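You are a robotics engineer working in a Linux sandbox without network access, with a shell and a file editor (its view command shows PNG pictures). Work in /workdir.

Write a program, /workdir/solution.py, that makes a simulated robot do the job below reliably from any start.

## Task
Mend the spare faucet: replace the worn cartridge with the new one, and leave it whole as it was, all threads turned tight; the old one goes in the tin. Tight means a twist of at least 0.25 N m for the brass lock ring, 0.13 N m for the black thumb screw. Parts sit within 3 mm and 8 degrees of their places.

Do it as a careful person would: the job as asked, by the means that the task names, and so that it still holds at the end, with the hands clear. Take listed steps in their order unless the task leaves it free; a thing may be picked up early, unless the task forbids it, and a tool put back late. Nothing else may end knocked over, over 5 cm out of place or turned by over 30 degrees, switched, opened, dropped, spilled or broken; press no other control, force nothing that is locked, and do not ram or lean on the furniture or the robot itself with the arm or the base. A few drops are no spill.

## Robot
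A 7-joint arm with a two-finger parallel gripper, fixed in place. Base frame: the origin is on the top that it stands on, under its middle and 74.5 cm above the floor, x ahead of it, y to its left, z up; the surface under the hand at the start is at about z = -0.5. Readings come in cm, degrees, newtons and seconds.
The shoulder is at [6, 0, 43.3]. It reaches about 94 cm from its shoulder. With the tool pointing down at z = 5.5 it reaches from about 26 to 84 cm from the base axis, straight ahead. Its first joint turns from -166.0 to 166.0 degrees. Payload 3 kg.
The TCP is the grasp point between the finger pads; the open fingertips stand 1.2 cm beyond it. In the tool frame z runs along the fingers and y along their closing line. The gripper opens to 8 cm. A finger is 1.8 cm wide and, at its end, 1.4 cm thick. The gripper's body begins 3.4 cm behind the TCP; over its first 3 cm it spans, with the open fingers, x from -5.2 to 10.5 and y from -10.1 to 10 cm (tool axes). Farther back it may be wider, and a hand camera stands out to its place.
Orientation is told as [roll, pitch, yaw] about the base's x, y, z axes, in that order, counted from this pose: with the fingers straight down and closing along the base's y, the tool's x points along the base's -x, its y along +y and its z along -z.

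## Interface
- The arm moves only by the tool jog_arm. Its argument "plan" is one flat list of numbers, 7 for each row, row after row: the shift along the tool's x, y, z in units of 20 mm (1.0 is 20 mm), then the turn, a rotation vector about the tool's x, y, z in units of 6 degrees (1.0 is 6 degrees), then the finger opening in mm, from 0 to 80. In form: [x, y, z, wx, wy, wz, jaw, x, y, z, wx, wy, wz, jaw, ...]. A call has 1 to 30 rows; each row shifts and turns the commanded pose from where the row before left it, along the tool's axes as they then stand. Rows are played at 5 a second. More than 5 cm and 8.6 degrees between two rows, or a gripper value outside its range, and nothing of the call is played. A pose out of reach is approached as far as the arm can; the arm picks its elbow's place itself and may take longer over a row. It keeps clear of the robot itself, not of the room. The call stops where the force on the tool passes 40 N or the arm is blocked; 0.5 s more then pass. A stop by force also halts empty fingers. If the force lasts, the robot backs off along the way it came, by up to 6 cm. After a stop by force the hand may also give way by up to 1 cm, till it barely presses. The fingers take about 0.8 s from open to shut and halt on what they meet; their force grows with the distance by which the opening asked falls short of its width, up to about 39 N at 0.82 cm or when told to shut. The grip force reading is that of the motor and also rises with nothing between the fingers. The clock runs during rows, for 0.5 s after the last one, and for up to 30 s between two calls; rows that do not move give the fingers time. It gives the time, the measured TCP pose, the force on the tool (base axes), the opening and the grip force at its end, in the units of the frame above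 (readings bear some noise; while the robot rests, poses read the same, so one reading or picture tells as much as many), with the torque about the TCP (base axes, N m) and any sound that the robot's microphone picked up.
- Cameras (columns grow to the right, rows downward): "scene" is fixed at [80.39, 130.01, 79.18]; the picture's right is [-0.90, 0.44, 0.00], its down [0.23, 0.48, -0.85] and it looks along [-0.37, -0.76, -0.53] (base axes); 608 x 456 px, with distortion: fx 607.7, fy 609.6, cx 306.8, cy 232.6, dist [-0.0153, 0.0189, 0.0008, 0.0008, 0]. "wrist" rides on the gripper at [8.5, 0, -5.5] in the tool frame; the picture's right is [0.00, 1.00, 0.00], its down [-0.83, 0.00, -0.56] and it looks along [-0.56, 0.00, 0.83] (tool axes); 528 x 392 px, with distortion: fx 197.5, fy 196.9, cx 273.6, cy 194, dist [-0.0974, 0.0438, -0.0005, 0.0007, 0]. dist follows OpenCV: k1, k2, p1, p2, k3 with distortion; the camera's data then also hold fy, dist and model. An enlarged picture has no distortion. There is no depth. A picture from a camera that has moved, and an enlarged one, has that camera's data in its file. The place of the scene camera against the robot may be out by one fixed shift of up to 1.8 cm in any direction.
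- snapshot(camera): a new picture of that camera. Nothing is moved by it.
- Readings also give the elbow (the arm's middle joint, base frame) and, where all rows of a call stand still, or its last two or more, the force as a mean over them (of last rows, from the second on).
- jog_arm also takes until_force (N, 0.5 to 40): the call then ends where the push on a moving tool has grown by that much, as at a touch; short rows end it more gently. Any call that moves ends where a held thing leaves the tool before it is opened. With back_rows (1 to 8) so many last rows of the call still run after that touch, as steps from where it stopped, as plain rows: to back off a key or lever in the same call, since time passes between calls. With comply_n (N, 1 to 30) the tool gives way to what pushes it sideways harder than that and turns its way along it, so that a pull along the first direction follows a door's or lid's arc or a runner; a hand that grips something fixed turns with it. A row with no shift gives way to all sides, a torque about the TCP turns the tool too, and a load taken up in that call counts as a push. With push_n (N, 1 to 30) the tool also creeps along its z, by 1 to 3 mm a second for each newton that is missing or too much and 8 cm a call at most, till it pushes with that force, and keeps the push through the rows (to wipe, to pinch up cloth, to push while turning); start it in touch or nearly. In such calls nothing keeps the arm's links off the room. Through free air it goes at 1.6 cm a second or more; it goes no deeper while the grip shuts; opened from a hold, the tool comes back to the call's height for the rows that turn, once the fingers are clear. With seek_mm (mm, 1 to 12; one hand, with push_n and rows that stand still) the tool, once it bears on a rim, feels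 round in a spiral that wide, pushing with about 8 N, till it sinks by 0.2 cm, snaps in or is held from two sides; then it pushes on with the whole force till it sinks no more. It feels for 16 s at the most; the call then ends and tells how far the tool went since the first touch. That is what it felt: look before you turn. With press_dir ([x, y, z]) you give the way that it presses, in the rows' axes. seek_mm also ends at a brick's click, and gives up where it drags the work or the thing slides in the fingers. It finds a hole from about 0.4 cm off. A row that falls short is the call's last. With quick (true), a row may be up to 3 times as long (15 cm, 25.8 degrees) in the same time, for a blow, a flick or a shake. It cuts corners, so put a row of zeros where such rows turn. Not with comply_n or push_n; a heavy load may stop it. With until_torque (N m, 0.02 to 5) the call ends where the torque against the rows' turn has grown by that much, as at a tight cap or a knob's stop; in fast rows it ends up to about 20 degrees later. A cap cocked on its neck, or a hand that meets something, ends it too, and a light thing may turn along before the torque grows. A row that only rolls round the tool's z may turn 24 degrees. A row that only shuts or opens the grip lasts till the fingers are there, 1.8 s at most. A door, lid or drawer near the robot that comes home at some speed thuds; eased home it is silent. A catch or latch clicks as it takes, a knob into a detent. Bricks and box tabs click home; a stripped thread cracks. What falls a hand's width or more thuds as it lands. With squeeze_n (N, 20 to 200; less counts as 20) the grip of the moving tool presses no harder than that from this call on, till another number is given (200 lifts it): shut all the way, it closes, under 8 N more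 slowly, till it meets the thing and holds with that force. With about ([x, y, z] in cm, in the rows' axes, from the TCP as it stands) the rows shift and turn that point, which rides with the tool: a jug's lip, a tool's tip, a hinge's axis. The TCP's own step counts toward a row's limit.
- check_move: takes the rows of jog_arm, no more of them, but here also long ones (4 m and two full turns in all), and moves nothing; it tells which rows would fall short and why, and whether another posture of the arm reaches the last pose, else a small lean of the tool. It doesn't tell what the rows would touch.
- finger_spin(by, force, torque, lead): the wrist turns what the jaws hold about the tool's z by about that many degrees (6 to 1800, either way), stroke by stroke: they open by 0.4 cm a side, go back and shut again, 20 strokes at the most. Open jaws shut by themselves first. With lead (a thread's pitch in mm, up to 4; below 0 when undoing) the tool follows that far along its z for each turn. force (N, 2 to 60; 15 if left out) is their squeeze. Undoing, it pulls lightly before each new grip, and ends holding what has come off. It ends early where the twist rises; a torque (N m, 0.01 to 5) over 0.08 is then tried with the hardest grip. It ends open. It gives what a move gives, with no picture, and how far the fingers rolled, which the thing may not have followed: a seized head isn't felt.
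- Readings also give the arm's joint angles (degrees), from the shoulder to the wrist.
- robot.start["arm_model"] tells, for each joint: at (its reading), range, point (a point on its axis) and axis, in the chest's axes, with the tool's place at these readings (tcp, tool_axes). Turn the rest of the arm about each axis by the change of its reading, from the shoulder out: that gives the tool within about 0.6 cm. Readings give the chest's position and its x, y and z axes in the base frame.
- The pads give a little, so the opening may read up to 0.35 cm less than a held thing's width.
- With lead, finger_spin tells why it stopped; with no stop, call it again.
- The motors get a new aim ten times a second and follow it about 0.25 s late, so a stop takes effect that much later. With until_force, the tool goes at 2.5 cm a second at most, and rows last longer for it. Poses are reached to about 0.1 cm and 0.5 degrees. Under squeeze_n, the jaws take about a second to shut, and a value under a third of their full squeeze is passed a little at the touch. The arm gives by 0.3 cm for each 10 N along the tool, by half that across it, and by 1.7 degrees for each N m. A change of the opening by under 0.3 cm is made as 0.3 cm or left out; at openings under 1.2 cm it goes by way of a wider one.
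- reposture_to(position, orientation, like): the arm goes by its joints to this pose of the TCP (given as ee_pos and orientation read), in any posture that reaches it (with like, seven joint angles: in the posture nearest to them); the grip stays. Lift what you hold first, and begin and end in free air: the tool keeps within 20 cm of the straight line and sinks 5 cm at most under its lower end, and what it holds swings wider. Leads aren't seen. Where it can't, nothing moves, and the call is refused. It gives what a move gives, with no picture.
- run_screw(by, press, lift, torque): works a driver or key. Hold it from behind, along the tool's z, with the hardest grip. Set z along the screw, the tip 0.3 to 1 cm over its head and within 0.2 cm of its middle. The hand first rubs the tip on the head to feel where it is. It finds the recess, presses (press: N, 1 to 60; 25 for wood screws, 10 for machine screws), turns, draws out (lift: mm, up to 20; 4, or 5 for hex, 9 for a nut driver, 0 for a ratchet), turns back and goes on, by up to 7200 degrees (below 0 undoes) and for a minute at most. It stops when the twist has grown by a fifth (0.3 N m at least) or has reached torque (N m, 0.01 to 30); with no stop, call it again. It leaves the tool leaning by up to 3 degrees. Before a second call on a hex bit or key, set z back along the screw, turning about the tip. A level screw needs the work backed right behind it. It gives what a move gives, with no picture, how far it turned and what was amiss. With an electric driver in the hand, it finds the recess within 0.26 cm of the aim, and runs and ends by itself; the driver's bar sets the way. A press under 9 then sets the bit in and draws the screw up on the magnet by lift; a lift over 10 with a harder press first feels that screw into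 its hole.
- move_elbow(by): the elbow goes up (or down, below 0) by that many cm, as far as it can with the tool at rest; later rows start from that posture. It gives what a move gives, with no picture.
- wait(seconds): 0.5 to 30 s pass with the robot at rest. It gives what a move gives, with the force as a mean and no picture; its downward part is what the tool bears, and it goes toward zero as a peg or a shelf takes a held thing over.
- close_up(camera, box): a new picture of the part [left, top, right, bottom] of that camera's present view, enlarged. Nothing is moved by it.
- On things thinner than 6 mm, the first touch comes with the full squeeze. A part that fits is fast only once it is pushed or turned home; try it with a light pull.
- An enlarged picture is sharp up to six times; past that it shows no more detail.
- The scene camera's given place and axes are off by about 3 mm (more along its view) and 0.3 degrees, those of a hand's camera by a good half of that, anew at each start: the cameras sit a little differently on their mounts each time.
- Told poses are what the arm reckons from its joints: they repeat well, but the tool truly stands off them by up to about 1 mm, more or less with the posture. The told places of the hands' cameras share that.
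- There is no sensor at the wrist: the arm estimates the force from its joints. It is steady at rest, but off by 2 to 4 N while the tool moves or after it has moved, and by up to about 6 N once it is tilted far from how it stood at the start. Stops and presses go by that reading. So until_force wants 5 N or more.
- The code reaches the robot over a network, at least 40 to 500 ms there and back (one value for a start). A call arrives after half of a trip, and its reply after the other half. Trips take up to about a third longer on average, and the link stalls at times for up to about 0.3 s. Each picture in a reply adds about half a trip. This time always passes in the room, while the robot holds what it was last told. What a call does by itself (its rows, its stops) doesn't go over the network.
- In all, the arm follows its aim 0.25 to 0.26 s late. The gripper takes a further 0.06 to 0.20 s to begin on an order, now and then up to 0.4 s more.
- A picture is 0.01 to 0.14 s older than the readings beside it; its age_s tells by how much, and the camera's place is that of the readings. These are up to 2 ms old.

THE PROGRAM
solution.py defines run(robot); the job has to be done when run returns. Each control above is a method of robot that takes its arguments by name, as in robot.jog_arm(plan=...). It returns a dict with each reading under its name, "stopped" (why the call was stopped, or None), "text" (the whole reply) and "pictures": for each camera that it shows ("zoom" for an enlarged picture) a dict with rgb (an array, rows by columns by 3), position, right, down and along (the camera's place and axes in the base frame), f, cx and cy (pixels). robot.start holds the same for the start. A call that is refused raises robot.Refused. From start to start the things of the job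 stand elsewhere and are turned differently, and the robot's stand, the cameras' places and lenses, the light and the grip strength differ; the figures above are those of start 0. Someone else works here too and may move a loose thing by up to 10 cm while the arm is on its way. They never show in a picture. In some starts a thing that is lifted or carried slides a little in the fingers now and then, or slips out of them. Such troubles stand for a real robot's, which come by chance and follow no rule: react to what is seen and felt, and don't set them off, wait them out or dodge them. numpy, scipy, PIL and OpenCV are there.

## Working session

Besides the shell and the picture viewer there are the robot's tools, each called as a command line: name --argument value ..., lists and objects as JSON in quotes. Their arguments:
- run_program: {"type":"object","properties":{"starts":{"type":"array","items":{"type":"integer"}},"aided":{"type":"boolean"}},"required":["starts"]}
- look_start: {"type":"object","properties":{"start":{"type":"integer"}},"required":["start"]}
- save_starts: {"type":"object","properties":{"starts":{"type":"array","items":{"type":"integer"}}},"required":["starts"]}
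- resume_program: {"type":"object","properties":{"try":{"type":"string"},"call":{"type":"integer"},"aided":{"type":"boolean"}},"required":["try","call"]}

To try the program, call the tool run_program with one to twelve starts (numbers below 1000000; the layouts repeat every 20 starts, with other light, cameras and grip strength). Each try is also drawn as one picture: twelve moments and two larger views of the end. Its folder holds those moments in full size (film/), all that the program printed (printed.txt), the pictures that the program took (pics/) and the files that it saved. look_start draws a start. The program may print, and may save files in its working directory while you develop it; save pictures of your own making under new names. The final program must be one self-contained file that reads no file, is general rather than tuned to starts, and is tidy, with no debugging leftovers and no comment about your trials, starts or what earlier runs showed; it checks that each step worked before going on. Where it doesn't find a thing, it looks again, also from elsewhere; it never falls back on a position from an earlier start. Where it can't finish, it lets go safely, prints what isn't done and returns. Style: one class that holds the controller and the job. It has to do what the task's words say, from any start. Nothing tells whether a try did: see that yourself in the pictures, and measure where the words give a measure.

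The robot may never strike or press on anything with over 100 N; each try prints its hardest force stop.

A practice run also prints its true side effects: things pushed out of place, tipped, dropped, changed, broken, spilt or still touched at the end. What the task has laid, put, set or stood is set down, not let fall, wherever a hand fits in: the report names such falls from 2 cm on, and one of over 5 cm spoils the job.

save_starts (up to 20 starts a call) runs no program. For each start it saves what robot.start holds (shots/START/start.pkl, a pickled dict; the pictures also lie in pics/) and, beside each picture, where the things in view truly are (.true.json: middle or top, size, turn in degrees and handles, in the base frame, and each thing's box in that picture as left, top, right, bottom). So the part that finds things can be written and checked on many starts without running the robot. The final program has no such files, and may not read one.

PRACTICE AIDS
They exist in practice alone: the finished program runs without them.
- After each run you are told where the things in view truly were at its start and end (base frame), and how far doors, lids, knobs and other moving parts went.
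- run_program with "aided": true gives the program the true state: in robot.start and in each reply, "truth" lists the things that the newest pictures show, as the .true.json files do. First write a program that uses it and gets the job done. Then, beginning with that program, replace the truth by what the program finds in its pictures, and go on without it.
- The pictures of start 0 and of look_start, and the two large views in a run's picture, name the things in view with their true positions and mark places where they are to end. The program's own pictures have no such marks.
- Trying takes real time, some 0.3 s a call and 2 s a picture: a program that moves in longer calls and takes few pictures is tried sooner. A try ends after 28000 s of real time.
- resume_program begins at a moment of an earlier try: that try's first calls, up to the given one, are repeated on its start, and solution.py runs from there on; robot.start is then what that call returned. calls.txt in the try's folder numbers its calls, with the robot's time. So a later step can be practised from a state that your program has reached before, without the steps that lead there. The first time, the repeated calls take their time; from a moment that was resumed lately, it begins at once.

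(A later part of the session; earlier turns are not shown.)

View /workdir/runs/020_start10/film.png

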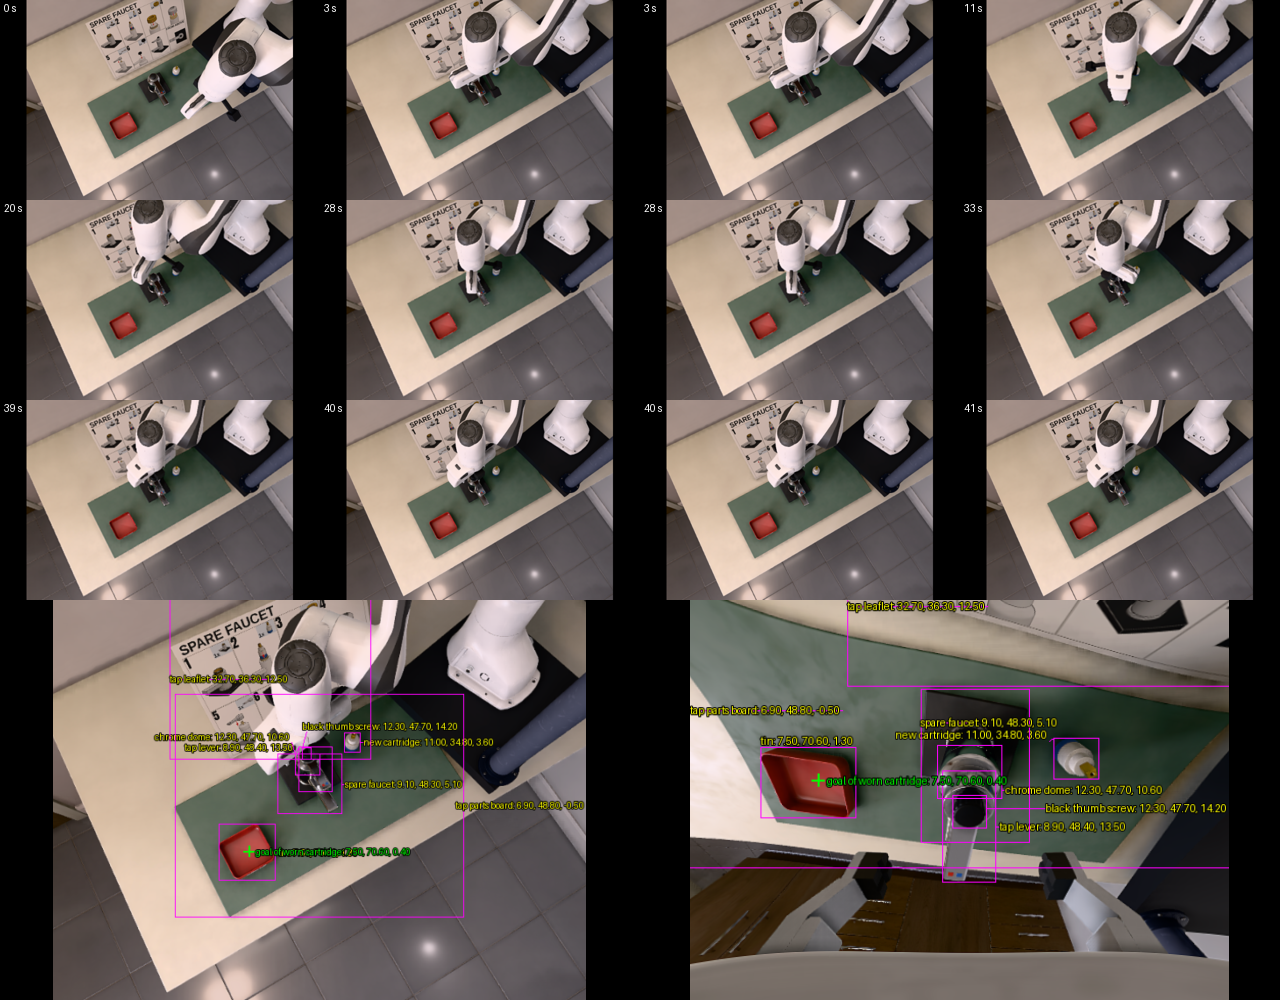

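```bash
cd /workdir && wc -l dev/*.py && sed -n 1,420p dev/main.py
```

```text
    91 dev/base.py
    21 dev/bev.py
    69 dev/cal.py
   222 dev/core.py
   147 dev/core0.py
    35 dev/dims.py
    23 dev/e1.py
    12 dev/e2.py
     6 dev/e3.py
   113 dev/harness.py
    26 dev/lay.py
  1058 dev/main.py
    11 dev/mk.py
    27 dev/show.py
    11 dev/t1.py
     8 dev/t2.py
    25 dev/t3.py
    26 dev/t4.py
    50 dev/t5.py
    14 dev/t6.py
   379 dev/v1.py
   404 dev/v2.py
     9 dev/x1.py
  2787 total
"""Mends the spare faucet: strips it, puts the worn cartridge in the tin and rebuilds it round the new one.

Lengths are in cm and angles in degrees; poses are 4 x 4 matrices. Things are modelled as convex solids,
which are matched to the edges and colours of wrist pictures and kept clear of in moves.
"""
from types import SimpleNamespace

import cv2
import numpy as np
from numpy.linalg import inv, norm
from scipy import ndimage
from scipy.spatial.transform import Rotation

# Kinds of marks on a solid: two kinds of edge, then the colours of faces.
CREASE, OUTLINE, PLAIN, BLACK, WHITE, BRASS, BLUE, RED, CHROME, GREEN = range(10)

# Per part, at the nominal size: what carries it and how high; how far above that seat it first meets
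# its counterpart, and how far above it is clear; its width and the height of the fingertips in a grip;
# the turns between equal grips and between equal seats; the fingertips' opening, height and force in
# a press on its top.
PARTS = {name: SimpleNamespace(**dict(zip(
    ('carrier', 'seat', 'entry', 'clear', 'width', 'tips', 'grips', 'seats', 'straddle', 'top', 'push'), row)))
    for name, row in {
        'worn': ('faucet', 6.20, 3.3, 5.1, 0.94, 5.50, 90, 90, 2.8, 4.14, 26),
        'new': ('faucet', 6.20, 3.3, 5.1, 0.94, 5.50, 90, 90, 2.8, 4.14, 26),
        'ring': ('faucet', 9.14, 1.3, 5.4, 4.50, 0.30, 20, 20, 2.8, 1.82, 8),
        'dome': ('faucet', 8.94, 2.0, 5.6, 5.14, 0.45, 20, 20, 2.4, 2.84, 26),
        'lever': ('faucet', 11.93, 1.5, 2.7, 3.65, 0.40, 180, 360, 2.8, 2.02, 10),
        'screw': ('lever', 0.73, 1.3, 2.7, 1.99, 1.50, 20, 20, 0.6, 2.33, 8)}.items()}

# Per thread: its pitch, its length in turns, the twist that counts as tight and the twist to stop at.
THREADS = {'ring': SimpleNamespace(pitch=0.15, turns=3.2, tight=0.25, ample=0.45),
           'screw': SimpleNamespace(pitch=0.07, turns=4.3, tight=0.13, ample=0.35)}

TIP = 1.2           # from the TCP to the fingertips
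TIN_RIM = 2.7
TIN_FLOOR = 0.4
GOOD_MATCH = 0.33
SHOULDER = np.array([6.0, 0.0])
FINGERS_DOWN = np.diag([-1.0, 1.0, -1.0, 1.0])
GRID = np.stack(np.meshgrid(np.arange(-40, 100, 0.5), np.arange(-100, 100, 0.5)), -1)


# ---------------------------------------------------------------- poses

def shift(x=0.0, y=0.0, z=0.0):
    pose = np.eye(4)
    pose[:3, 3] = x, y, z
    return pose


def turn(x=0.0, y=0.0, z=0.0):
    pose = np.eye(4)
    pose[:3, :3] = cv2.Rodrigues(np.radians([x, y, z]))[0]
    return pose


def nudge(by):
    return shift(*by[:3]) @ turn(*by[3:6])


def scaling(factor):
    return np.diag([factor, factor, factor, 1.0])


def apply(pose, points):
    return points @ np.swapaxes(pose[..., :3, :3], -1, -2) + pose[..., None, :3, 3]


def unit(vectors):
    return vectors / np.maximum(norm(vectors, axis=-1, keepdims=True), 1e-9)


def rotvec(pose):
    return Rotation.from_matrix(pose[:3, :3]).as_rotvec(degrees=True)


def heading(pose):
    return np.degrees(np.arctan2(pose[1, 0] - pose[0, 1], pose[0, 0] + pose[1, 1]))


def spacing(first, second):
    """Horizontal distance between two poses."""
    return norm(first[:2, 3] - second[:2, 3])


def radius(pose):
    return norm(pose[:2, 3] - SHOULDER)


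def within_radii(pose, least, most):
    """The pose, shifted toward or away from the shoulder until it lies between two radii."""
    return shift(*unit(pose[:2, 3] - SHOULDER) * (np.clip(radius(pose), least, most) - radius(pose))) @ pose


def easy_heading(pose):
    """The tool's heading at which the last joint is in the middle of its range."""
    x, y = pose[:2, 3] - SHOULDER
    return np.degrees(np.arctan2(y, x)) + 45


def wrist_turn(pose):
    return (heading(pose @ FINGERS_DOWN) - easy_heading(pose) + 180) % 360 - 180


def over(pose, height, wrist):
    """A tool pose with the fingers down, at some height over a pose."""
    place = shift(*pose[:2, 3], pose[2, 3] + height)
    return place @ turn(z=easy_heading(place) + wrist) @ FINGERS_DOWN


def between(start, goal, step, angle=8.0):
    """Tool poses along a straight line, turning the way round that the wrist allows."""
    first, last = (easy_heading(pose) + wrist_turn(pose) for pose in (start, goal))
    lean = rotvec(inv(start) @ turn(z=first - last) @ goal)
    way = goal[:3, 3] - start[:3, 3]
    count = int(max(norm(way) / step, (norm(lean) + abs(last - first)) / angle)) + 1
    poses = []
    for share in np.arange(1, count + 1) / count:
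        poses.append(turn(z=share * (last - first)) @ start @ turn(*share * lean))
        poses[-1][:3, 3] = start[:3, 3] + share * way
    return poses


# ---------------------------------------------------------------- solids

def loft(lower, upper, side=PLAIN, cap=PLAIN):
    """The convex solid between two outlines: its face planes, and marks on its edges and coloured faces.

    A mark is a row of position, direction, the normals of the faces on either side, and kind.
    """
    lower, upper = np.array(lower, float), np.array(upper, float)
    along = np.roll(lower, -1, 0) - lower
    walls = unit(np.cross(along, upper - lower))
    axis = np.tile(unit(np.cross(along[0], along[1])), (len(walls), 1))
    marks = []

    def strew(starts, ends, lefts, rights, kind, pitch):
        for start, end, left, right in zip(starts, ends, lefts, rights):
            count = max(1, round(norm(end - start) / pitch))
            for share in (np.arange(count) + 0.5) / count:
                marks.append([*(start + share * (end - start)), *unit(end - start), *left, *right, kind])

    for rim, facing in ((lower, -axis), (upper, axis)):
        strew(rim, np.roll(rim, -1, 0), walls, facing, CREASE, 0.3)
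    strew(lower, upper, walls, np.roll(walls, 1, 0), CREASE if len(walls) == 4 else OUTLINE, 0.3)
    few = slice(None, None, 1 if len(walls) == 4 else 2)
    if side != PLAIN:
        feet, heads = ((rim + np.roll(rim, -1, 0))[few] / 2 for rim in (lower, upper))
        strew(feet, heads, walls[few], walls[few], side, 0.6)
    if cap != PLAIN:
        inner = 0.8 * upper[few] + 0.2 * upper.mean(0)
        strew(inner, np.roll(inner, -1, 0), axis, axis, cap, 0.6)
    normals = np.vstack([walls, -axis[0], axis[0]])
    offsets = (normals * np.vstack([lower, lower[0], upper[0]])).sum(1)
    return SimpleNamespace(normals=normals, offsets=offsets, marks=np.array(marks))


def rod(z0, z1, r0, r1=None, **colours):
    angles = np.linspace(0, 2 * np.pi, max(12, round(20 * r0)), endpoint=False)
    return loft(*([(r * np.cos(a), r * np.sin(a), z) for a in angles] for z, r in ((z0, r0), (z1, r1 or r0))),
                **colours)


def box(x0, x1, y0, y1, z0, z1, rise=0.0, **colours):
    return loft(*([(x0, y0, z), (x1, y0, z + rise), (x1, y1, z + rise), (x0, y1, z)] for z in (z0, z1)), **colours)


def moved(solids, pose):
    """Solids carried to a pose, which may also scale them."""
    size = norm(pose[:3, 0])
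    rotation = pose[:3, :3].T / size
    carried = []
    for solid in solids:
        normals = solid.normals @ rotation
        directions = (solid.marks[:, 3:12].reshape(-1, 3) @ rotation).reshape(-1, 9)
        carried.append(SimpleNamespace(normals=normals, offsets=solid.offsets * size + normals @ pose[:3, 3],
                                       marks=np.c_[apply(pose, solid.marks[:, :3]), directions, solid.marks[:, 12]]))
    return carried


def skin(solids, stride=1):
    return np.vstack([solid.marks[::stride, :3] for solid in solids])


def distance(points, solids):
    """A lower bound of the distance from each set of points to the solids."""
    return np.min([(points @ solid.normals.T - solid.offsets).max(-1).min(-1) for solid in solids], 0)


def faucet_solids(scale):
    """The shapes of the faucet and its parts, each standing on its origin; spout and handle point along x."""
    def cartridge(foot, shell):
        return [rod(0.64, 1.92, 1.65, side=foot), rod(1.92, 4.14, 1.65, side=shell, cap=shell),
                rod(4.14, 5.49, 1.15, side=shell, cap=shell), box(-0.46, 0.46, -0.46, 0.46, 5.49, 7.21, side=BRASS),
                rod(7.01, 7.21, 0.225)]

    shapes = {
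        'faucet': [box(-5.2, 5.2, -5.71, 5.71, 0, 1.28, cap=BLACK), rod(1.28, 1.6, 2.83), rod(1.6, 8.96, 2.57),
                   rod(8.96, 10.07, 1.87, side=BRASS), box(2.2, 11.22, -1.24, 1.24, 4.85, 5.1, 1.55, cap=CHROME)],
        'worn': cartridge(BRASS, BRASS),
        'new': cartridge(BLUE, WHITE),
        'ring': [rod(0, 1.82, 2.16, side=BRASS, cap=BRASS), rod(1.3, 1.82, 1.22)],
        'dome': [rod(0, 2.03, 2.57), rod(2.03, 2.84, 2.57, 1.62, side=CHROME), rod(2.3, 2.84, 1.29)],
        'lever': [rod(0.06, 1.87, 1.81), rod(1.87, 2.02, 1.81, 1.71, cap=CHROME),
                  box(1.5, 8.3, -0.91, 0.91, 1.43, 1.82, 0.77, cap=CHROME),
                  box(7.23, 7.81, 0.16, 0.74, 2.28, 2.48, 0.065, cap=BLUE),
                  box(7.23, 7.81, -0.74, -0.16, 2.28, 2.48, 0.065, cap=RED)],
        'screw': [rod(0, 1.33, 0.2), rod(1.33, 2.15, 1.04, side=BLACK), rod(2.15, 2.33, 1.04, 0.9, cap=BLACK)]}
    return {name: moved(solids, scaling(scale)) for name, solids in shapes.items()}


def resting_poses(name, scale):
    """The ways in which a thing can stand or lie on a level top, every 30 degrees, centred on the origin."""
    faces = {'faucet': [(shift(), 360)],
             'ring': [(shift(), 30)],
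             'dome': [(shift(), 30)],
             'lever': [(shift(-3), 360), (shift(-3, 0, 0.65) @ turn(y=21), 360)],
             'screw': [(shift(-1.5, 0, 1.03 * scale) @ turn(y=90), 360)],
             'new': [(shift(), 90), (shift(-3, 0, 1.65 * scale) @ turn(y=90), 360)]}
    return [turn(z=yaw) @ face for face, period in faces.get(name, faces['new']) for yaw in range(0, period, 30)]


PALM = [box(-5.2, 4, -10.2, 10.2, -11, -3.4), box(4, 11, -2.8, 2.8, -10, -3.4)]
PALM_IN_VIEW = [box(-2, 2, -10.2, 10.2, -11, -3.65)]
FINGER = [box(-0.9, 0.9, 0, 1.4, -1, TIP), box(-1, 1, 0.6, 3, -3.4, -1)]
STAND = [box(-21, 14.7, -14.7, 21.2, -2, 10.2), box(-10, 15, -10, 10, 10, 52)]


def finger_solids(opening):
    return moved(FINGER, shift(y=opening / 2)) + moved(FINGER, turn(z=180) @ shift(y=opening / 2))


# ---------------------------------------------------------------- pictures

def camera_pose(picture):
    return np.vstack([np.transpose([picture[key] for key in ('right', 'down', 'along', 'position')]), [0, 0, 0, 1]])


def colour_maps(rgb):
    hue, saturation, value = cv2.split(cv2.cvtColor(rgb, cv2.COLOR_RGB2HSV))
    green = (hue > 95) & (hue < 185) & (saturation > 0.08) & (value > 0.06)
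    if green.any():
        green &= saturation > 0.45 * np.percentile(saturation[green], 75)
    maps = np.zeros((GREEN + 1, *hue.shape), bool)
    maps[BLACK] = (value < 0.45) & (saturation * value < 0.08) & ~green
    maps[WHITE] = (value > 0.2) & (saturation < 0.3) & ~green
    maps[BRASS] = (hue > 15) & (hue < 80) & (saturation > 0.3)
    maps[BLUE] = (hue > 190) & (hue < 240) & (saturation > 0.35)
    maps[RED] = ((hue > 335) | (hue < 18)) & (saturation > 0.3) & (saturation * value > 0.08)
    maps[CHROME], maps[GREEN] = ~green, green
    return maps


def edge_strength(slopes, across):
    """How clearly, from 0 to 1, the picture changes in the given directions and not along them."""
    x, y = across[..., :1], across[..., 1:]
    strength = norm(slopes[0] * x + slopes[1] * y, axis=-1) - 1.5 * norm(slopes[1] * x - slopes[0] * y, axis=-1)
    return np.maximum(strength, 0) / (np.maximum(strength, 0) + 0.012)


def edge_distances(slopes):
    """For eight directions, the distance from each pixel to the nearest edge across that direction."""
    rows, columns = np.indices(slopes[0].shape[:2], np.float32)
    maps = []
    for angle in np.arange(8) * np.pi / 8:
        x, y = across = np.float32([np.cos(angle), np.sin(angle)])
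        strength = edge_strength(slopes, across)
        beside = np.maximum(cv2.remap(strength, columns + x, rows + y, cv2.INTER_LINEAR),
                            cv2.remap(strength, columns - x, rows - y, cv2.INTER_LINEAR))
        maps.append(cv2.distanceTransform(np.uint8((strength < beside) | (strength < 0.4)), cv2.DIST_L2, 3))
    return np.array(maps)


def study(picture, mount_error, tint):
    """An undistorted picture as a view: its camera, edges and colours."""
    rgb = cv2.GaussianBlur(np.float32(picture['rgb']) / 255, (0, 0), 0.9)
    slopes = [cv2.Sobel(np.sqrt(rgb + 0.03), cv2.CV_32F, *order) / 8 for order in ((1, 0), (0, 1))]
    return SimpleNamespace(camera=camera_pose(picture) @ mount_error, focal=picture['f'],
                           centre=np.array([picture['cx'], picture['cy']]), size=np.array(rgb.shape[1::-1]),
                           slopes=slopes, distances=edge_distances(slopes),
                           colours=colour_maps(np.minimum(rgb / tint, 1 / tint.max())))


def project(view, points):
    return points[..., :2] / np.maximum(points[..., 2:], 0.1) * view.focal + view.centre


def pixel_indices(view, points):
    """Rows and columns of points in the camera's frame, and which of them lie within the picture."""
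    pixels = project(view, points).round().astype(int)
    within = ((pixels >= 0) & (pixels < view.size)).all(-1)
    return pixels[..., 1] * within, pixels[..., 0] * within, within


def hidden(points, eye, solids):
    """Which points the solids hide from the eye."""
    found = np.zeros(len(points), bool)
    for solid in solids:
        outside = points @ solid.normals.T - solid.offsets + 0.03
        leaving = (eye - points) @ solid.normals.T
        crossing = -outside / np.where(leaving == 0, 1e-9, leaving)
        found |= np.where(leaving < 0, crossing, 0).max(1) < np.where(leaving >= 0, crossing, 1).min(1)
    return found


def visible(view, solids, pose, screens=(), stride=1):
    """The marks of a shape that face the camera and are hidden neither by itself nor by the screens."""
    eye = (inv(pose) @ view.camera)[:3, 3]
    marks = np.vstack([solid.marks for solid in solids])
    left, right = (((eye - marks[:, :3]) * marks[:, i:i + 3]).sum(1) > 0 for i in (6, 9))
    marks = marks[np.where(marks[:, 12] == OUTLINE, left ^ right, left | right)][::stride]
    marks = marks[~hidden(marks[:, :3], eye, solids)]
    return marks[~hidden(apply(pose, marks[:, :3]), view.camera[:3, 3], screens)]


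def trace(view, pose, marks):
    """Pixels of marks, the directions across their edges, and which lie within the picture."""
    seen = inv(view.camera) @ pose
    pixels = project(view, apply(seen, marks[:, :3]))
    along = unit(project(view, apply(seen, marks[:, :3] + 0.01 * marks[:, 3:6])) - pixels)
    return pixels, along[:, ::-1] * [1, -1], ((pixels > 2) & (pixels < view.size - 3)).all(1)


def nearest_edges(view, pixels, across, spread):
    """How far across each mark the likeliest edge lies, and how well it fits."""
    steps = np.arange(-2.5 * spread - 2, 2.5 * spread + 2, 0.5)
    probes = np.float32(pixels[:, None] + steps[:, None] * across[:, None])
    slopes = [cv2.remap(slope, probes, None, cv2.INTER_CUBIC) for slope in view.slopes]
    strength = edge_strength(slopes, across[:, None])
    weights = strength * (strength == ndimage.maximum_filter1d(strength, 5)) * np.exp(-0.5 * (steps / spread) ** 2)
    return weights ** 3 @ steps / ((weights ** 3).sum(1) + 1e-9), weights.max(1)


def rough_match(view, poses, marks):
    """Quick scores of many poses of a shape."""
    kinds = marks[:, 12].astype(int)
    across = trace(view, poses[0], marks)[1]
    ways = np.round(np.arctan2(across[:, 1], across[:, 0]) * 8 / np.pi).astype(int) % 8
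    rows, columns, within = pixel_indices(view, apply(inv(view.camera) @ poses, marks[:, :3]))

    def mean(values, chosen):
        return np.where(within, values, 0.4)[:, chosen].sum(1) / max(chosen.sum(), 1)

    edges = mean(np.exp(-view.distances[ways, rows, columns] ** 2 / 18), kinds <= OUTLINE)
    return edges * (0.3 + 0.7 * mean(view.colours[kinds, rows, columns], kinds > OUTLINE))


def match(view, pose, marks):
    """How well, from 0 to 1, the edges and colours of a view agree with a shape at a pose."""
    kinds = marks[:, 12].astype(int)
    pixels, across, within = trace(view, pose, marks)
    edge, face = within & (kinds <= OUTLINE), within & (kinds > OUTLINE)
    if edge.sum() < 15 or not face.any() or within.mean() < 0.5:
        return 0.0
    columns, rows = pixels[face].round().astype(int).T
    weights = nearest_edges(view, pixels[edge], across[edge], 1.5)[1]
    return weights.sum() / (len(weights) + 5) * (0.3 + 0.7 * view.colours[kinds[face], rows, columns].mean())


def polish(sights, place, found, slack, spreads):
    """Improve the parameters of the pose place(view, parameters) by drawing marks onto edges in some views."""
    for spread in spreads:
        rows, gaps = [np.diag(1 / slack)], [-found / slack]
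        for view, marks in sights:
            pixels, across, within = trace(view, place(view, found), marks)
            edge = within & (marks[:, 12] <= OUTLINE)
            if edge.any():
                offsets, weights = nearest_edges(view, pixels[edge], across[edge], spread)
                weights = np.sqrt(weights) / (1.5 * spread)
                poses = inv(view.camera) @ [place(view, found + step) for step in 1e-4 * np.eye(len(slack))]
                motion = project(view, apply(poses, marks[edge, :3])) - pixels[edge]
                rows.append(((motion * across[edge]).sum(-1) * 1e4 * weights).T)
                gaps.append(offsets * weights)
        found = found + np.linalg.lstsq(np.vstack(rows), np.concatenate(gaps), rcond=None)[0]
    return found


def locate(view, solids, guesses, scatter, screens, pivot=None):
    """The best score and pose of a shape near some guesses.

    scatter tells how far it may be shifted along and turned about the axes of the pivot; without a
    pivot, these are the base's axes through the shape's middle.
    """
    scatter = np.maximum(scatter, 1e-3)
    draws = np.random.default_rng(0).uniform(-1, 1, (4000, 6)) * scatter
    draws[0] = 0
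    nudges = np.array([nudge(draw) for draw in draws])
    points = skin(solids)
    found = []
    for guess in guesses:
        outer = shift(*apply(guess, points).mean(0)) if pivot is None else pivot
        inner = inv(outer) @ guess
        marks = visible(view, solids, guess, stride=len(points) // 700 + 1)
        scores = rough_match(view, outer @ nudges @ inner, marks)
        found += [(scores[i], outer, draws[i], inner) for i in np.argsort(-scores)[:24 // len(guesses) + 3]]
    for count, spreads in ((24, (5, 4, 3, 2, 1.5)), (3, (2, 1.5, 1.5, 1.5))):
        best, found = sorted(found, key=lambda entry: -entry[0])[:count], []
        for _, outer, by, inner in best:
            marks = visible(view, solids, outer @ nudge(by) @ inner, screens)
            by = polish([(view, marks)], lambda _, by: outer @ nudge(by) @ inner, by, scatter / 2, spreads)
            found.append((match(view, outer @ nudge(by) @ inner, marks), outer, by, inner))
    score, outer, by, inner = max(found, key=lambda entry: entry[0])
    return score, outer @ nudge(by) @ inner


def chart(view, colour, height, screens):
    """A map of the grid at some height: 1 where the view shows a colour, -1 another, 0 nothing."""
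    points = np.insert(GRID.reshape(-1, 2), 2, height, 1)
    rows, columns, shown = pixel_indices(view, apply(inv(view.camera), points))
    shown[shown] = ~hidden(points[shown], view.camera[:3, 3], screens)
    return (shown * (2 * view.colours[colour, rows, columns] - 1)).reshape(GRID.shape[:2])


def patches(mask):
    """The grid points of each connected patch of a map, largest first, without specks and threads."""
    labels, count = ndimage.label(ndimage.binary_opening(mask, np.ones((2, 2))))
    return sorted((GRID[labels == label + 1] for label in range(count)), key=len, reverse=True)
```

```bash
cd /workdir && sed -n 420,760p dev/main.py
```

```text
def rectangle(points, height):
    """The pose, with x along the short side, and the half sizes of the least rectangle round some points."""
    centre, sizes, angle = cv2.minAreaRect(np.float32(points))
    return shift(*centre, height) @ turn(z=angle + 90 * (sizes[0] > sizes[1])), np.sort(sizes) / 2


def inside(points, frame, half_sizes):
    """Which level points lie in a rectangle."""
    return (abs((points - frame[:2, 3]) @ frame[:2, :2]) < half_sizes).all(-1)


class FaucetMender:
    """The arm's controller, its knowledge of where things are, and the job."""

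    def __init__(self, robot):
        self.robot = robot
        self.state = self.tool = None
        self.read(robot.start)
        self.aim, self.opening = self.tool, 8.0
        self.lens = robot.start['pictures']['wrist']
        self.mount, self.mount_error = inv(self.tool) @ camera_pose(self.lens), np.eye(4)
        grey_palm = np.float32(self.lens['rgb'][-15:]).mean((0, 1))
        self.tint = grey_palm / grey_palm.mean()
        self.view = None
        self.floor, self.scale, self.solids = 0.4, 1.0, faucet_solids(1.0)
        self.furniture = list(STAND)
        self.board = self.board_size = self.tin_size = None
        # Each thing's carrier and its pose on that; chains of carriers end in 'room', 'hand' or 'lost'.
        self.places = {name: (part.carrier, shift(z=part.seat)) for name, part in PARTS.items() if name != 'new'}
        self.places['faucet'] = self.places['new'] = 'lost', self.tool

    # ------------------------------------------------------------ where things are

    def chain(self, name):
        """A thing and all that carry it."""
        return [name, *self.chain(self.places[name][0])] if name in self.places else [name]

    def pose(self, name):
        if name not in self.places:
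            return self.tool if name == 'hand' else np.eye(4)
        carrier, relative = self.places[name]
        return self.pose(carrier) @ relative

    def note(self, name, carrier, pose=None):
        self.places[name] = carrier, inv(self.pose(carrier)) @ (self.pose(name) if pose is None else pose)

    def held(self):
        return next((name for name, (carrier, _) in self.places.items() if carrier == 'hand'), None)

    def seat(self, name):
        return self.pose(PARTS[name].carrier) @ shift(z=PARTS[name].seat * self.scale)

    def height(self, name):
        """How far a part stands above its seat."""
        return self.pose(name)[2, 3] - self.seat(name)[2, 3]

    def shape(self, name, without=()):
        """The solids of a thing and of what it carries, in its own frame."""
        solids = list(self.solids.get(name, []))
        for load, (carrier, relative) in self.places.items():
            if carrier == name and load not in without:
                solids += moved(self.shape(load, without), relative)
        return solids

    def in_tin(self, point):
        return 'tin' in self.places and inside(point, self.pose('tin'), self.tin_size - 1)

    # ------------------------------------------------------------ moving

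    def read(self, reply):
        self.state = reply
        self.tool = shift(*reply['ee_pos'])
        self.tool[:3, :3] = Rotation.from_euler('xyz', reply['orientation'], degrees=True).as_matrix()
        self.tool = self.tool @ FINGERS_DOWN

    def rows(self, poses):
        steps = [inv(start) @ goal for start, goal in zip([self.aim, *poses], poses)]
        return [float(value) for step in steps for value in (*step[:3, 3] / 2, *rotvec(step) / 6, 10 * self.opening)]

    def play(self, poses, **options):
        """Lead the commanded pose through some poses; False where a touch ends the move early."""
        for first in range(0, len(poses), 30):
            chunk = poses[first:first + 30]
            self.read(self.robot.jog_arm(plan=self.rows(chunk), **options))
            reason = self.state['stopped'] or ('out of reach' if 'out of reach' in self.state['text'] else '')
            if "row's line" in reason:
                way = unit((chunk[-1] - self.aim)[:3, 3])
                self.aim = shift(*way * (way @ (self.tool - self.aim)[:3, 3])) @ self.aim
                return False
            self.aim = self.tool if reason or 'seek_mm' in options else chunk[-1]
            if self.held() and ('left the tool' in reason or self.state['width'] < 0.5):
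                self.note(self.held(), 'lost')
                raise RuntimeError('a part slipped out of the fingers')
            if reason and 'seek_mm' not in options:
                raise RuntimeError(reason)
        return True

    def go(self, goal, speed=10.0, force=None):
        return self.play(between(self.aim, goal, speed / 5), **({'until_force': force} if force else {}))

    def steer(self, goal, speed, force):
        """Go to a goal, making up for how far the tool now stands off its commanded pose."""
        return self.go(goal @ inv(self.tool) @ self.aim, speed, force)

    def rise(self, by, speed=8.0, force=None):
        return self.go(shift(z=by) @ self.aim, speed, force)

    def roll(self, angle, speed=75.0):
        """Turn about the tool's axis; positive is clockwise from above."""
        count = int(np.ceil(5 * abs(angle) / speed))
        self.play([self.aim @ turn(z=angle * (i + 1) / count) for i in range(count)])

    def fingers(self, opening, squeeze=200):
        self.opening = min(opening, 8.0)
        self.play([self.aim], squeeze_n=squeeze)

    def clearance(self, poses, target=None):
        """The hand's least gap to anything, at each pose; the fingers and their load may touch the target."""
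        loads = [solid.marks[:, :3] for solid in self.shape('hand')]
        front = finger_solids(max(self.opening, self.state['width']))
        front += [box(*np.c_[load.min(0), load.max(0)].ravel()) for load in loads]
        hand = skin(PALM + front, 4)
        things = [(skin(solids, 5), side) for solids, side in
                  ((self.shape('room'), PALM), (self.shape('room', [target]), front)) if solids]
        gaps = []
        for pose in poses:
            points = apply(pose, hand)
            gaps.append(min(distance(points, self.furniture),
                            4 * (apply(pose, skin(PALM + front[:4]))[:, 2].min() - self.floor) + 0.4,
                            *(distance(apply(inv(pose), thing), side) for thing, side in things)))
        return np.array(gaps)

    def reachable(self, stops):
        poses = []
        for start, goal in zip([self.aim, *stops], stops):
            poses += between(start, goal, 30, 60)
        return 'fall short' not in self.robot.check_move(plan=self.rows(poses))['text']

    def route(self, goal, then):
        """The lowest clear way up, across and down to a goal, if the arm can follow it and go on from there."""
        ends = self.clearance([self.aim, goal]) - 0.2
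        needs = min(1.0, ends[0]), min(1.8, *ends), min(1.0, ends[1])
        lowest = max(self.aim[2, 3], goal[2, 3])
        refusals = 0
        for height in np.arange(lowest, max(lowest + 1, 30), 2):
            nearest = np.interp(height, [7, 12, 17], [25, 29, 31])
            stops = [within_radii(shift(z=height - end[2, 3]) @ end, nearest, 78) for end in (self.aim, goal)] + [goal]
            if all(self.clearance(between(start, end, 1.5)).min() > need
                   for start, end, need in zip([self.aim, *stops], stops, needs)):
                if self.reachable([*stops, *then]):
                    return stops
                refusals += 1
                if refusals == 2:
                    break
        return None

    def raise_elbow(self):
        """Bring the elbow back over the line from shoulder to wrist when it has wandered sideways."""
        x, y = unit((self.tool @ shift(z=-20))[:2, 3] - SHOULDER)
        if abs((self.state['elbow'][:2] - SHOULDER) @ [-y, x]) > 6 and self.tool[2, 2] < -0.99:
            self.read(self.robot.move_elbow(by=20))

    def travel(self, goal, then=()):
        """Go through free air to a goal; False, without a move, where there is no way."""
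        stops = self.route(goal, then)
        if stops is None:
            return False
        self.play([pose for start, end in zip([self.aim, *stops], stops) for pose in (*between(start, end, 2.5), end)])
        self.raise_elbow()
        drift = inv(self.aim) @ self.tool
        self.aim = self.aim @ nudge(0.25 * np.r_[drift[:3, 3], rotvec(drift)])
        return True

    def approach(self, goals, costs, lift, target=None):
        """Hover over the best of some tool poses that is clear and within reach; tell which it is."""
        usable = [i for i, goal in enumerate(goals) if abs(wrist_turn(goal)) < 150 and goal[2, 2] < -0.55]
        costs = {i: costs[i] + (wrist_turn(goals[i]) / 70) ** 2 for i in usable}
        usable = sorted(usable, key=costs.get)[:300]
        gaps = dict(zip(usable, self.clearance([goals[i] for i in usable], target)))
        for i in sorted((i for i in usable if gaps[i] > 0.5), key=lambda i: costs[i] + 3 * max(0, 1.6 - gaps[i]))[:16]:
            if self.travel(shift(z=lift) @ goals[i], [shift(z=-0.5) @ goals[i]]):
                return i
        raise RuntimeError('no clear way within reach')

    # ------------------------------------------------------------ looking

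    def look(self, points=None, margin=0.0):
        """Take a new wrist view: of everything, or enlarged round some points."""
        size = np.array(self.lens['rgb'].shape[1::-1])
        middle = half = size / 2
        if points is not None:
            seen = apply(inv(self.tool @ self.mount), points)
            depths = np.maximum(seen[:, 2:], 3)
            rays = np.clip(seen[:, :2] / depths, -1.6, 1.6)
            bend = np.polyval([*self.lens['dist'][1::-1], 1], (rays ** 2).sum(1, keepdims=True))
            pixels = rays * bend * self.lens['f'] + [self.lens['cx'], self.lens['cy']]
            border = margin * self.lens['f'] / depths
            low, high = np.clip([(pixels - border).min(0), (pixels + border).max(0)], 0, size)
            half = size / 2 * max(*(high - low) / size, 1 / 6)
            middle = np.clip((low + high) / 2, half, size - half)
        frame = [int(round(value)) for value in (*middle - half, *middle + half)]
        picture = self.robot.close_up(camera='wrist', box=frame)['pictures']['zoom']
        self.view = study(picture, self.mount_error, self.tint)
        return self.view

    def screens(self, name=None):
        """The solids that may hide a thing."""
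        hand = PALM_IN_VIEW + finger_solids(self.state['width']) + self.shape('hand', [name])
        return moved(hand, self.tool) + self.shape('room', [name, 'tin'])

    def see(self, name, scatter, guesses=None):
        """Look for a thing near its known pose or some guesses; note its pose if it is there."""
        guesses = guesses or [self.pose(name)]
        solids, carrier = self.shape(name), self.places[name][0]
        view = self.look(apply(np.array(guesses), skin(solids, 5)).reshape(-1, 3), 1 + scatter[0])
        score, pose = locate(view, solids, guesses, scatter, self.screens(name),
                             self.tool if carrier == 'hand' else None)
        if score > GOOD_MATCH:
            self.note(name, 'room' if carrier == 'lost' else carrier, pose)
        return score > GOOD_MATCH

    def see_standing(self, name):
        """Look for a thing that should stand or lie where it was."""
        return self.see(name, [1.2, 1.2, 0.02, 0, 0, {'ring': 0, 'dome': 0, 'faucet': 12}.get(name, 25)])

    def see_held(self):
        """Measure how the held part sits in the fingers, where it may have slid."""
        name = self.held()
        spin = 12 if name == 'lever' else 1
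        return self.see(name, [0.4, 0.05, 0.5, 1, 7, spin]) or self.see(name, [0.8, 0.1, 1, 2, 25, 2 * spin])

    def overviews(self, near):
        """Views from above, first of a place and then of the rest of the board."""
        local = np.clip((inv(self.board) @ near)[:2, 3], 9 - self.board_size, self.board_size - 9)
        for x, y in (local, (0, 0), (0, self.board_size[1] / 2), (0, -self.board_size[1] / 2)):
            for wrist in (0, -110, 110):
                if self.travel(over(within_radii(self.board @ shift(x, y), 38, 70), 27, wrist)):
                    yield self.look()

    def search(self, name):
        """Find a thing among the patches on the board that neither its colour nor known things explain."""
        self.note(name, 'lost')
        last = self.pose(name)
        on_board = inside(GRID, self.board, self.board_size - 1.2)
        for view in self.overviews(last):
            if name in PARTS and spacing(last, self.seat(name)) < 3:
                perches = [shift(*self.seat(name)[:3, 3] + [0, 0, z]) @ turn(z=heading(last)) for z in range(4)]
                if self.see(name, [0.3, 0.3, 0.6, 10, 10, 20], perches):
                    return self.note(name, PARTS[name].carrier)
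            green, red = (chart(view, colour, self.floor + 1, self.screens()) for colour in (GREEN, RED))
            odd = [patch for patch in patches(on_board & (green < 0) & (red < 0)) if len(patch) > 5][:6]
            if name == 'faucet':
                odd = patches(on_board & (chart(view, BLACK, self.floor + 1, self.screens()) > 0))[:2]
            for patch in odd:
                x, y = middle = (patch.min(0) + patch.max(0)) / 2
                ground = shift(x, y, self.floor + TIN_FLOOR * self.in_tin(middle))
                span = np.clip(np.ptp(patch, axis=0).max() / 3, 1.5, 5)
                guesses = [ground @ rest for rest in resting_poses(name, self.scale)]
                if self.see(name, [span, span, 0.7 if name == 'faucet' and self.scale == 1 else 0.02, 0, 0, 16], guesses):
                    return None
        raise RuntimeError(f'the {name} part is nowhere to be seen')

    def see_tin(self, view):
        """Find the tin as the large red patch on the board."""
        red = chart(view, RED, self.floor + TIN_RIM, self.screens()) > 0
        for patch in patches(red & inside(GRID, self.board, self.board_size + 6))[:1]:
            frame, half_sizes = rectangle(patch, self.floor)
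            if 3.2 < half_sizes[0] and half_sizes[1] < 8:
                x, y = self.tin_size = half_sizes
                self.solids['tin'] = [box(-x, x, -y, y, 0, TIN_RIM)]
                self.note('tin', 'room', frame)
                return True
        return False

    def find_tin(self):
        if not any(map(self.see_tin, self.overviews(self.pose('tin') if 'tin' in self.places else self.board))):
            raise RuntimeError('the tin is nowhere to be seen')

    def find_board(self):
        """Swing round high above the top until the green board shows, then chart it from over its middle."""
        self.rise(38 - self.aim[2, 3])
        for swing in (0, 35, -35, -35, 35, 35, 35):
            self.go(over(within_radii(turn(z=swing) @ self.aim, 42, 42), 0, -45))
            found = patches(chart(self.look(), GREEN, self.floor, self.screens()) > 0)
            if found and len(found[0]) > 1200:
                break
        else:
            raise RuntimeError('the board is nowhere to be seen')
        votes = 0
        for wrist in (-135, -45, 45, 135):
            self.go(over(within_radii(shift(*found[0].mean(0)), 42, 65), 38, wrist))
            votes += chart(self.look(), GREEN, self.floor, self.screens())
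        self.board, self.board_size = rectangle(patches(votes > 0)[0], self.floor)

    def calibrate(self):
        """Measure the faucet's pose and size, and the camera's error on its mount, from views all round."""
        sights, rows, eyes = [], [], []
        for height, wrist in ((28, 60), (20, 125), (20, 40), (20, -45), (20, -130), (28, -120)):
            if not (self.travel(over(self.pose('faucet'), self.floor + height - self.pose('faucet')[2, 3], wrist))
                    and self.see('faucet', [1, 1, 1, 0.3, 0.3, 4])):
                raise RuntimeError('the faucet is not where it was')
            sights.append((self.view, visible(self.view, self.shape('faucet'), self.pose('faucet'),
                                              self.screens('faucet'))))
            eyes.append(self.view.camera[:3, 3])
            rows.append(np.c_[np.eye(3), -self.tool[:3, :2], eyes[-1] - self.pose('faucet')[:3, 3]])
        *position, x, y, scale = np.linalg.lstsq(np.vstack(rows), np.concatenate(eyes), rcond=None)[0]
        rough = shift(*position) @ turn(z=heading(self.pose('faucet')))

        def mount_error(by):
            return inv(self.mount) @ shift(*by[6:8]) @ self.mount @ turn(*by[8:11])

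        def place(view, by):
            return view.camera @ inv(view.camera @ mount_error(by)) @ rough @ nudge(by) @ scaling(scale + by[11])

        slack = np.array([1, 1, 1, 0.1, 0.1, 3, 0.3, 0.3, 0.3, 0.3, 0.3, 0.05])
        by = polish(sights, place, np.r_[np.zeros(6), x, y, np.zeros(4)], slack, (5, 4, 3, 2, 2) + (1.5,) * 6)
        if min(match(view, place(view, by), marks) for view, marks in sights) < GOOD_MATCH:
            raise RuntimeError('the views of the faucet disagree')
        self.mount_error = self.mount_error @ mount_error(by)
        self.scale *= scale + by[11]
        self.solids = faucet_solids(self.scale)
        self.note('faucet', 'room', rough @ shift(*by[:3]) @ turn(z=by[5]))
        for name in ('worn', 'ring', 'dome', 'lever', 'screw'):
            self.note(name, PARTS[name].carrier, self.seat(name))
        # Views cannot tell the faucet's height from the camera's own; a touch on the lever does.
        offset = self.press('lever')
        self.mount_error = inv(self.mount) @ shift(z=-offset) @ self.mount @ self.mount_error
        self.note('faucet', 'room', shift(z=offset) @ self.pose('faucet'))
        self.floor = self.board[2, 3] = self.pose('faucet')[2, 3]

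    def survey(self):
        self.find_board()
        self.note('faucet', 'lost', self.board)
        self.search('faucet')
        if (inv(self.board) @ self.pose('faucet'))[0, 0] < 0:
            self.board = self.board @ turn(z=180)
        leaflet = self.board @ shift(-self.board_size[0] - 1) @ turn(y=-24)
        self.furniture = STAND + moved([box(-10, 0, -40, 40, -5, 32)], leaflet)
        self.calibrate()
        self.find_tin()
```

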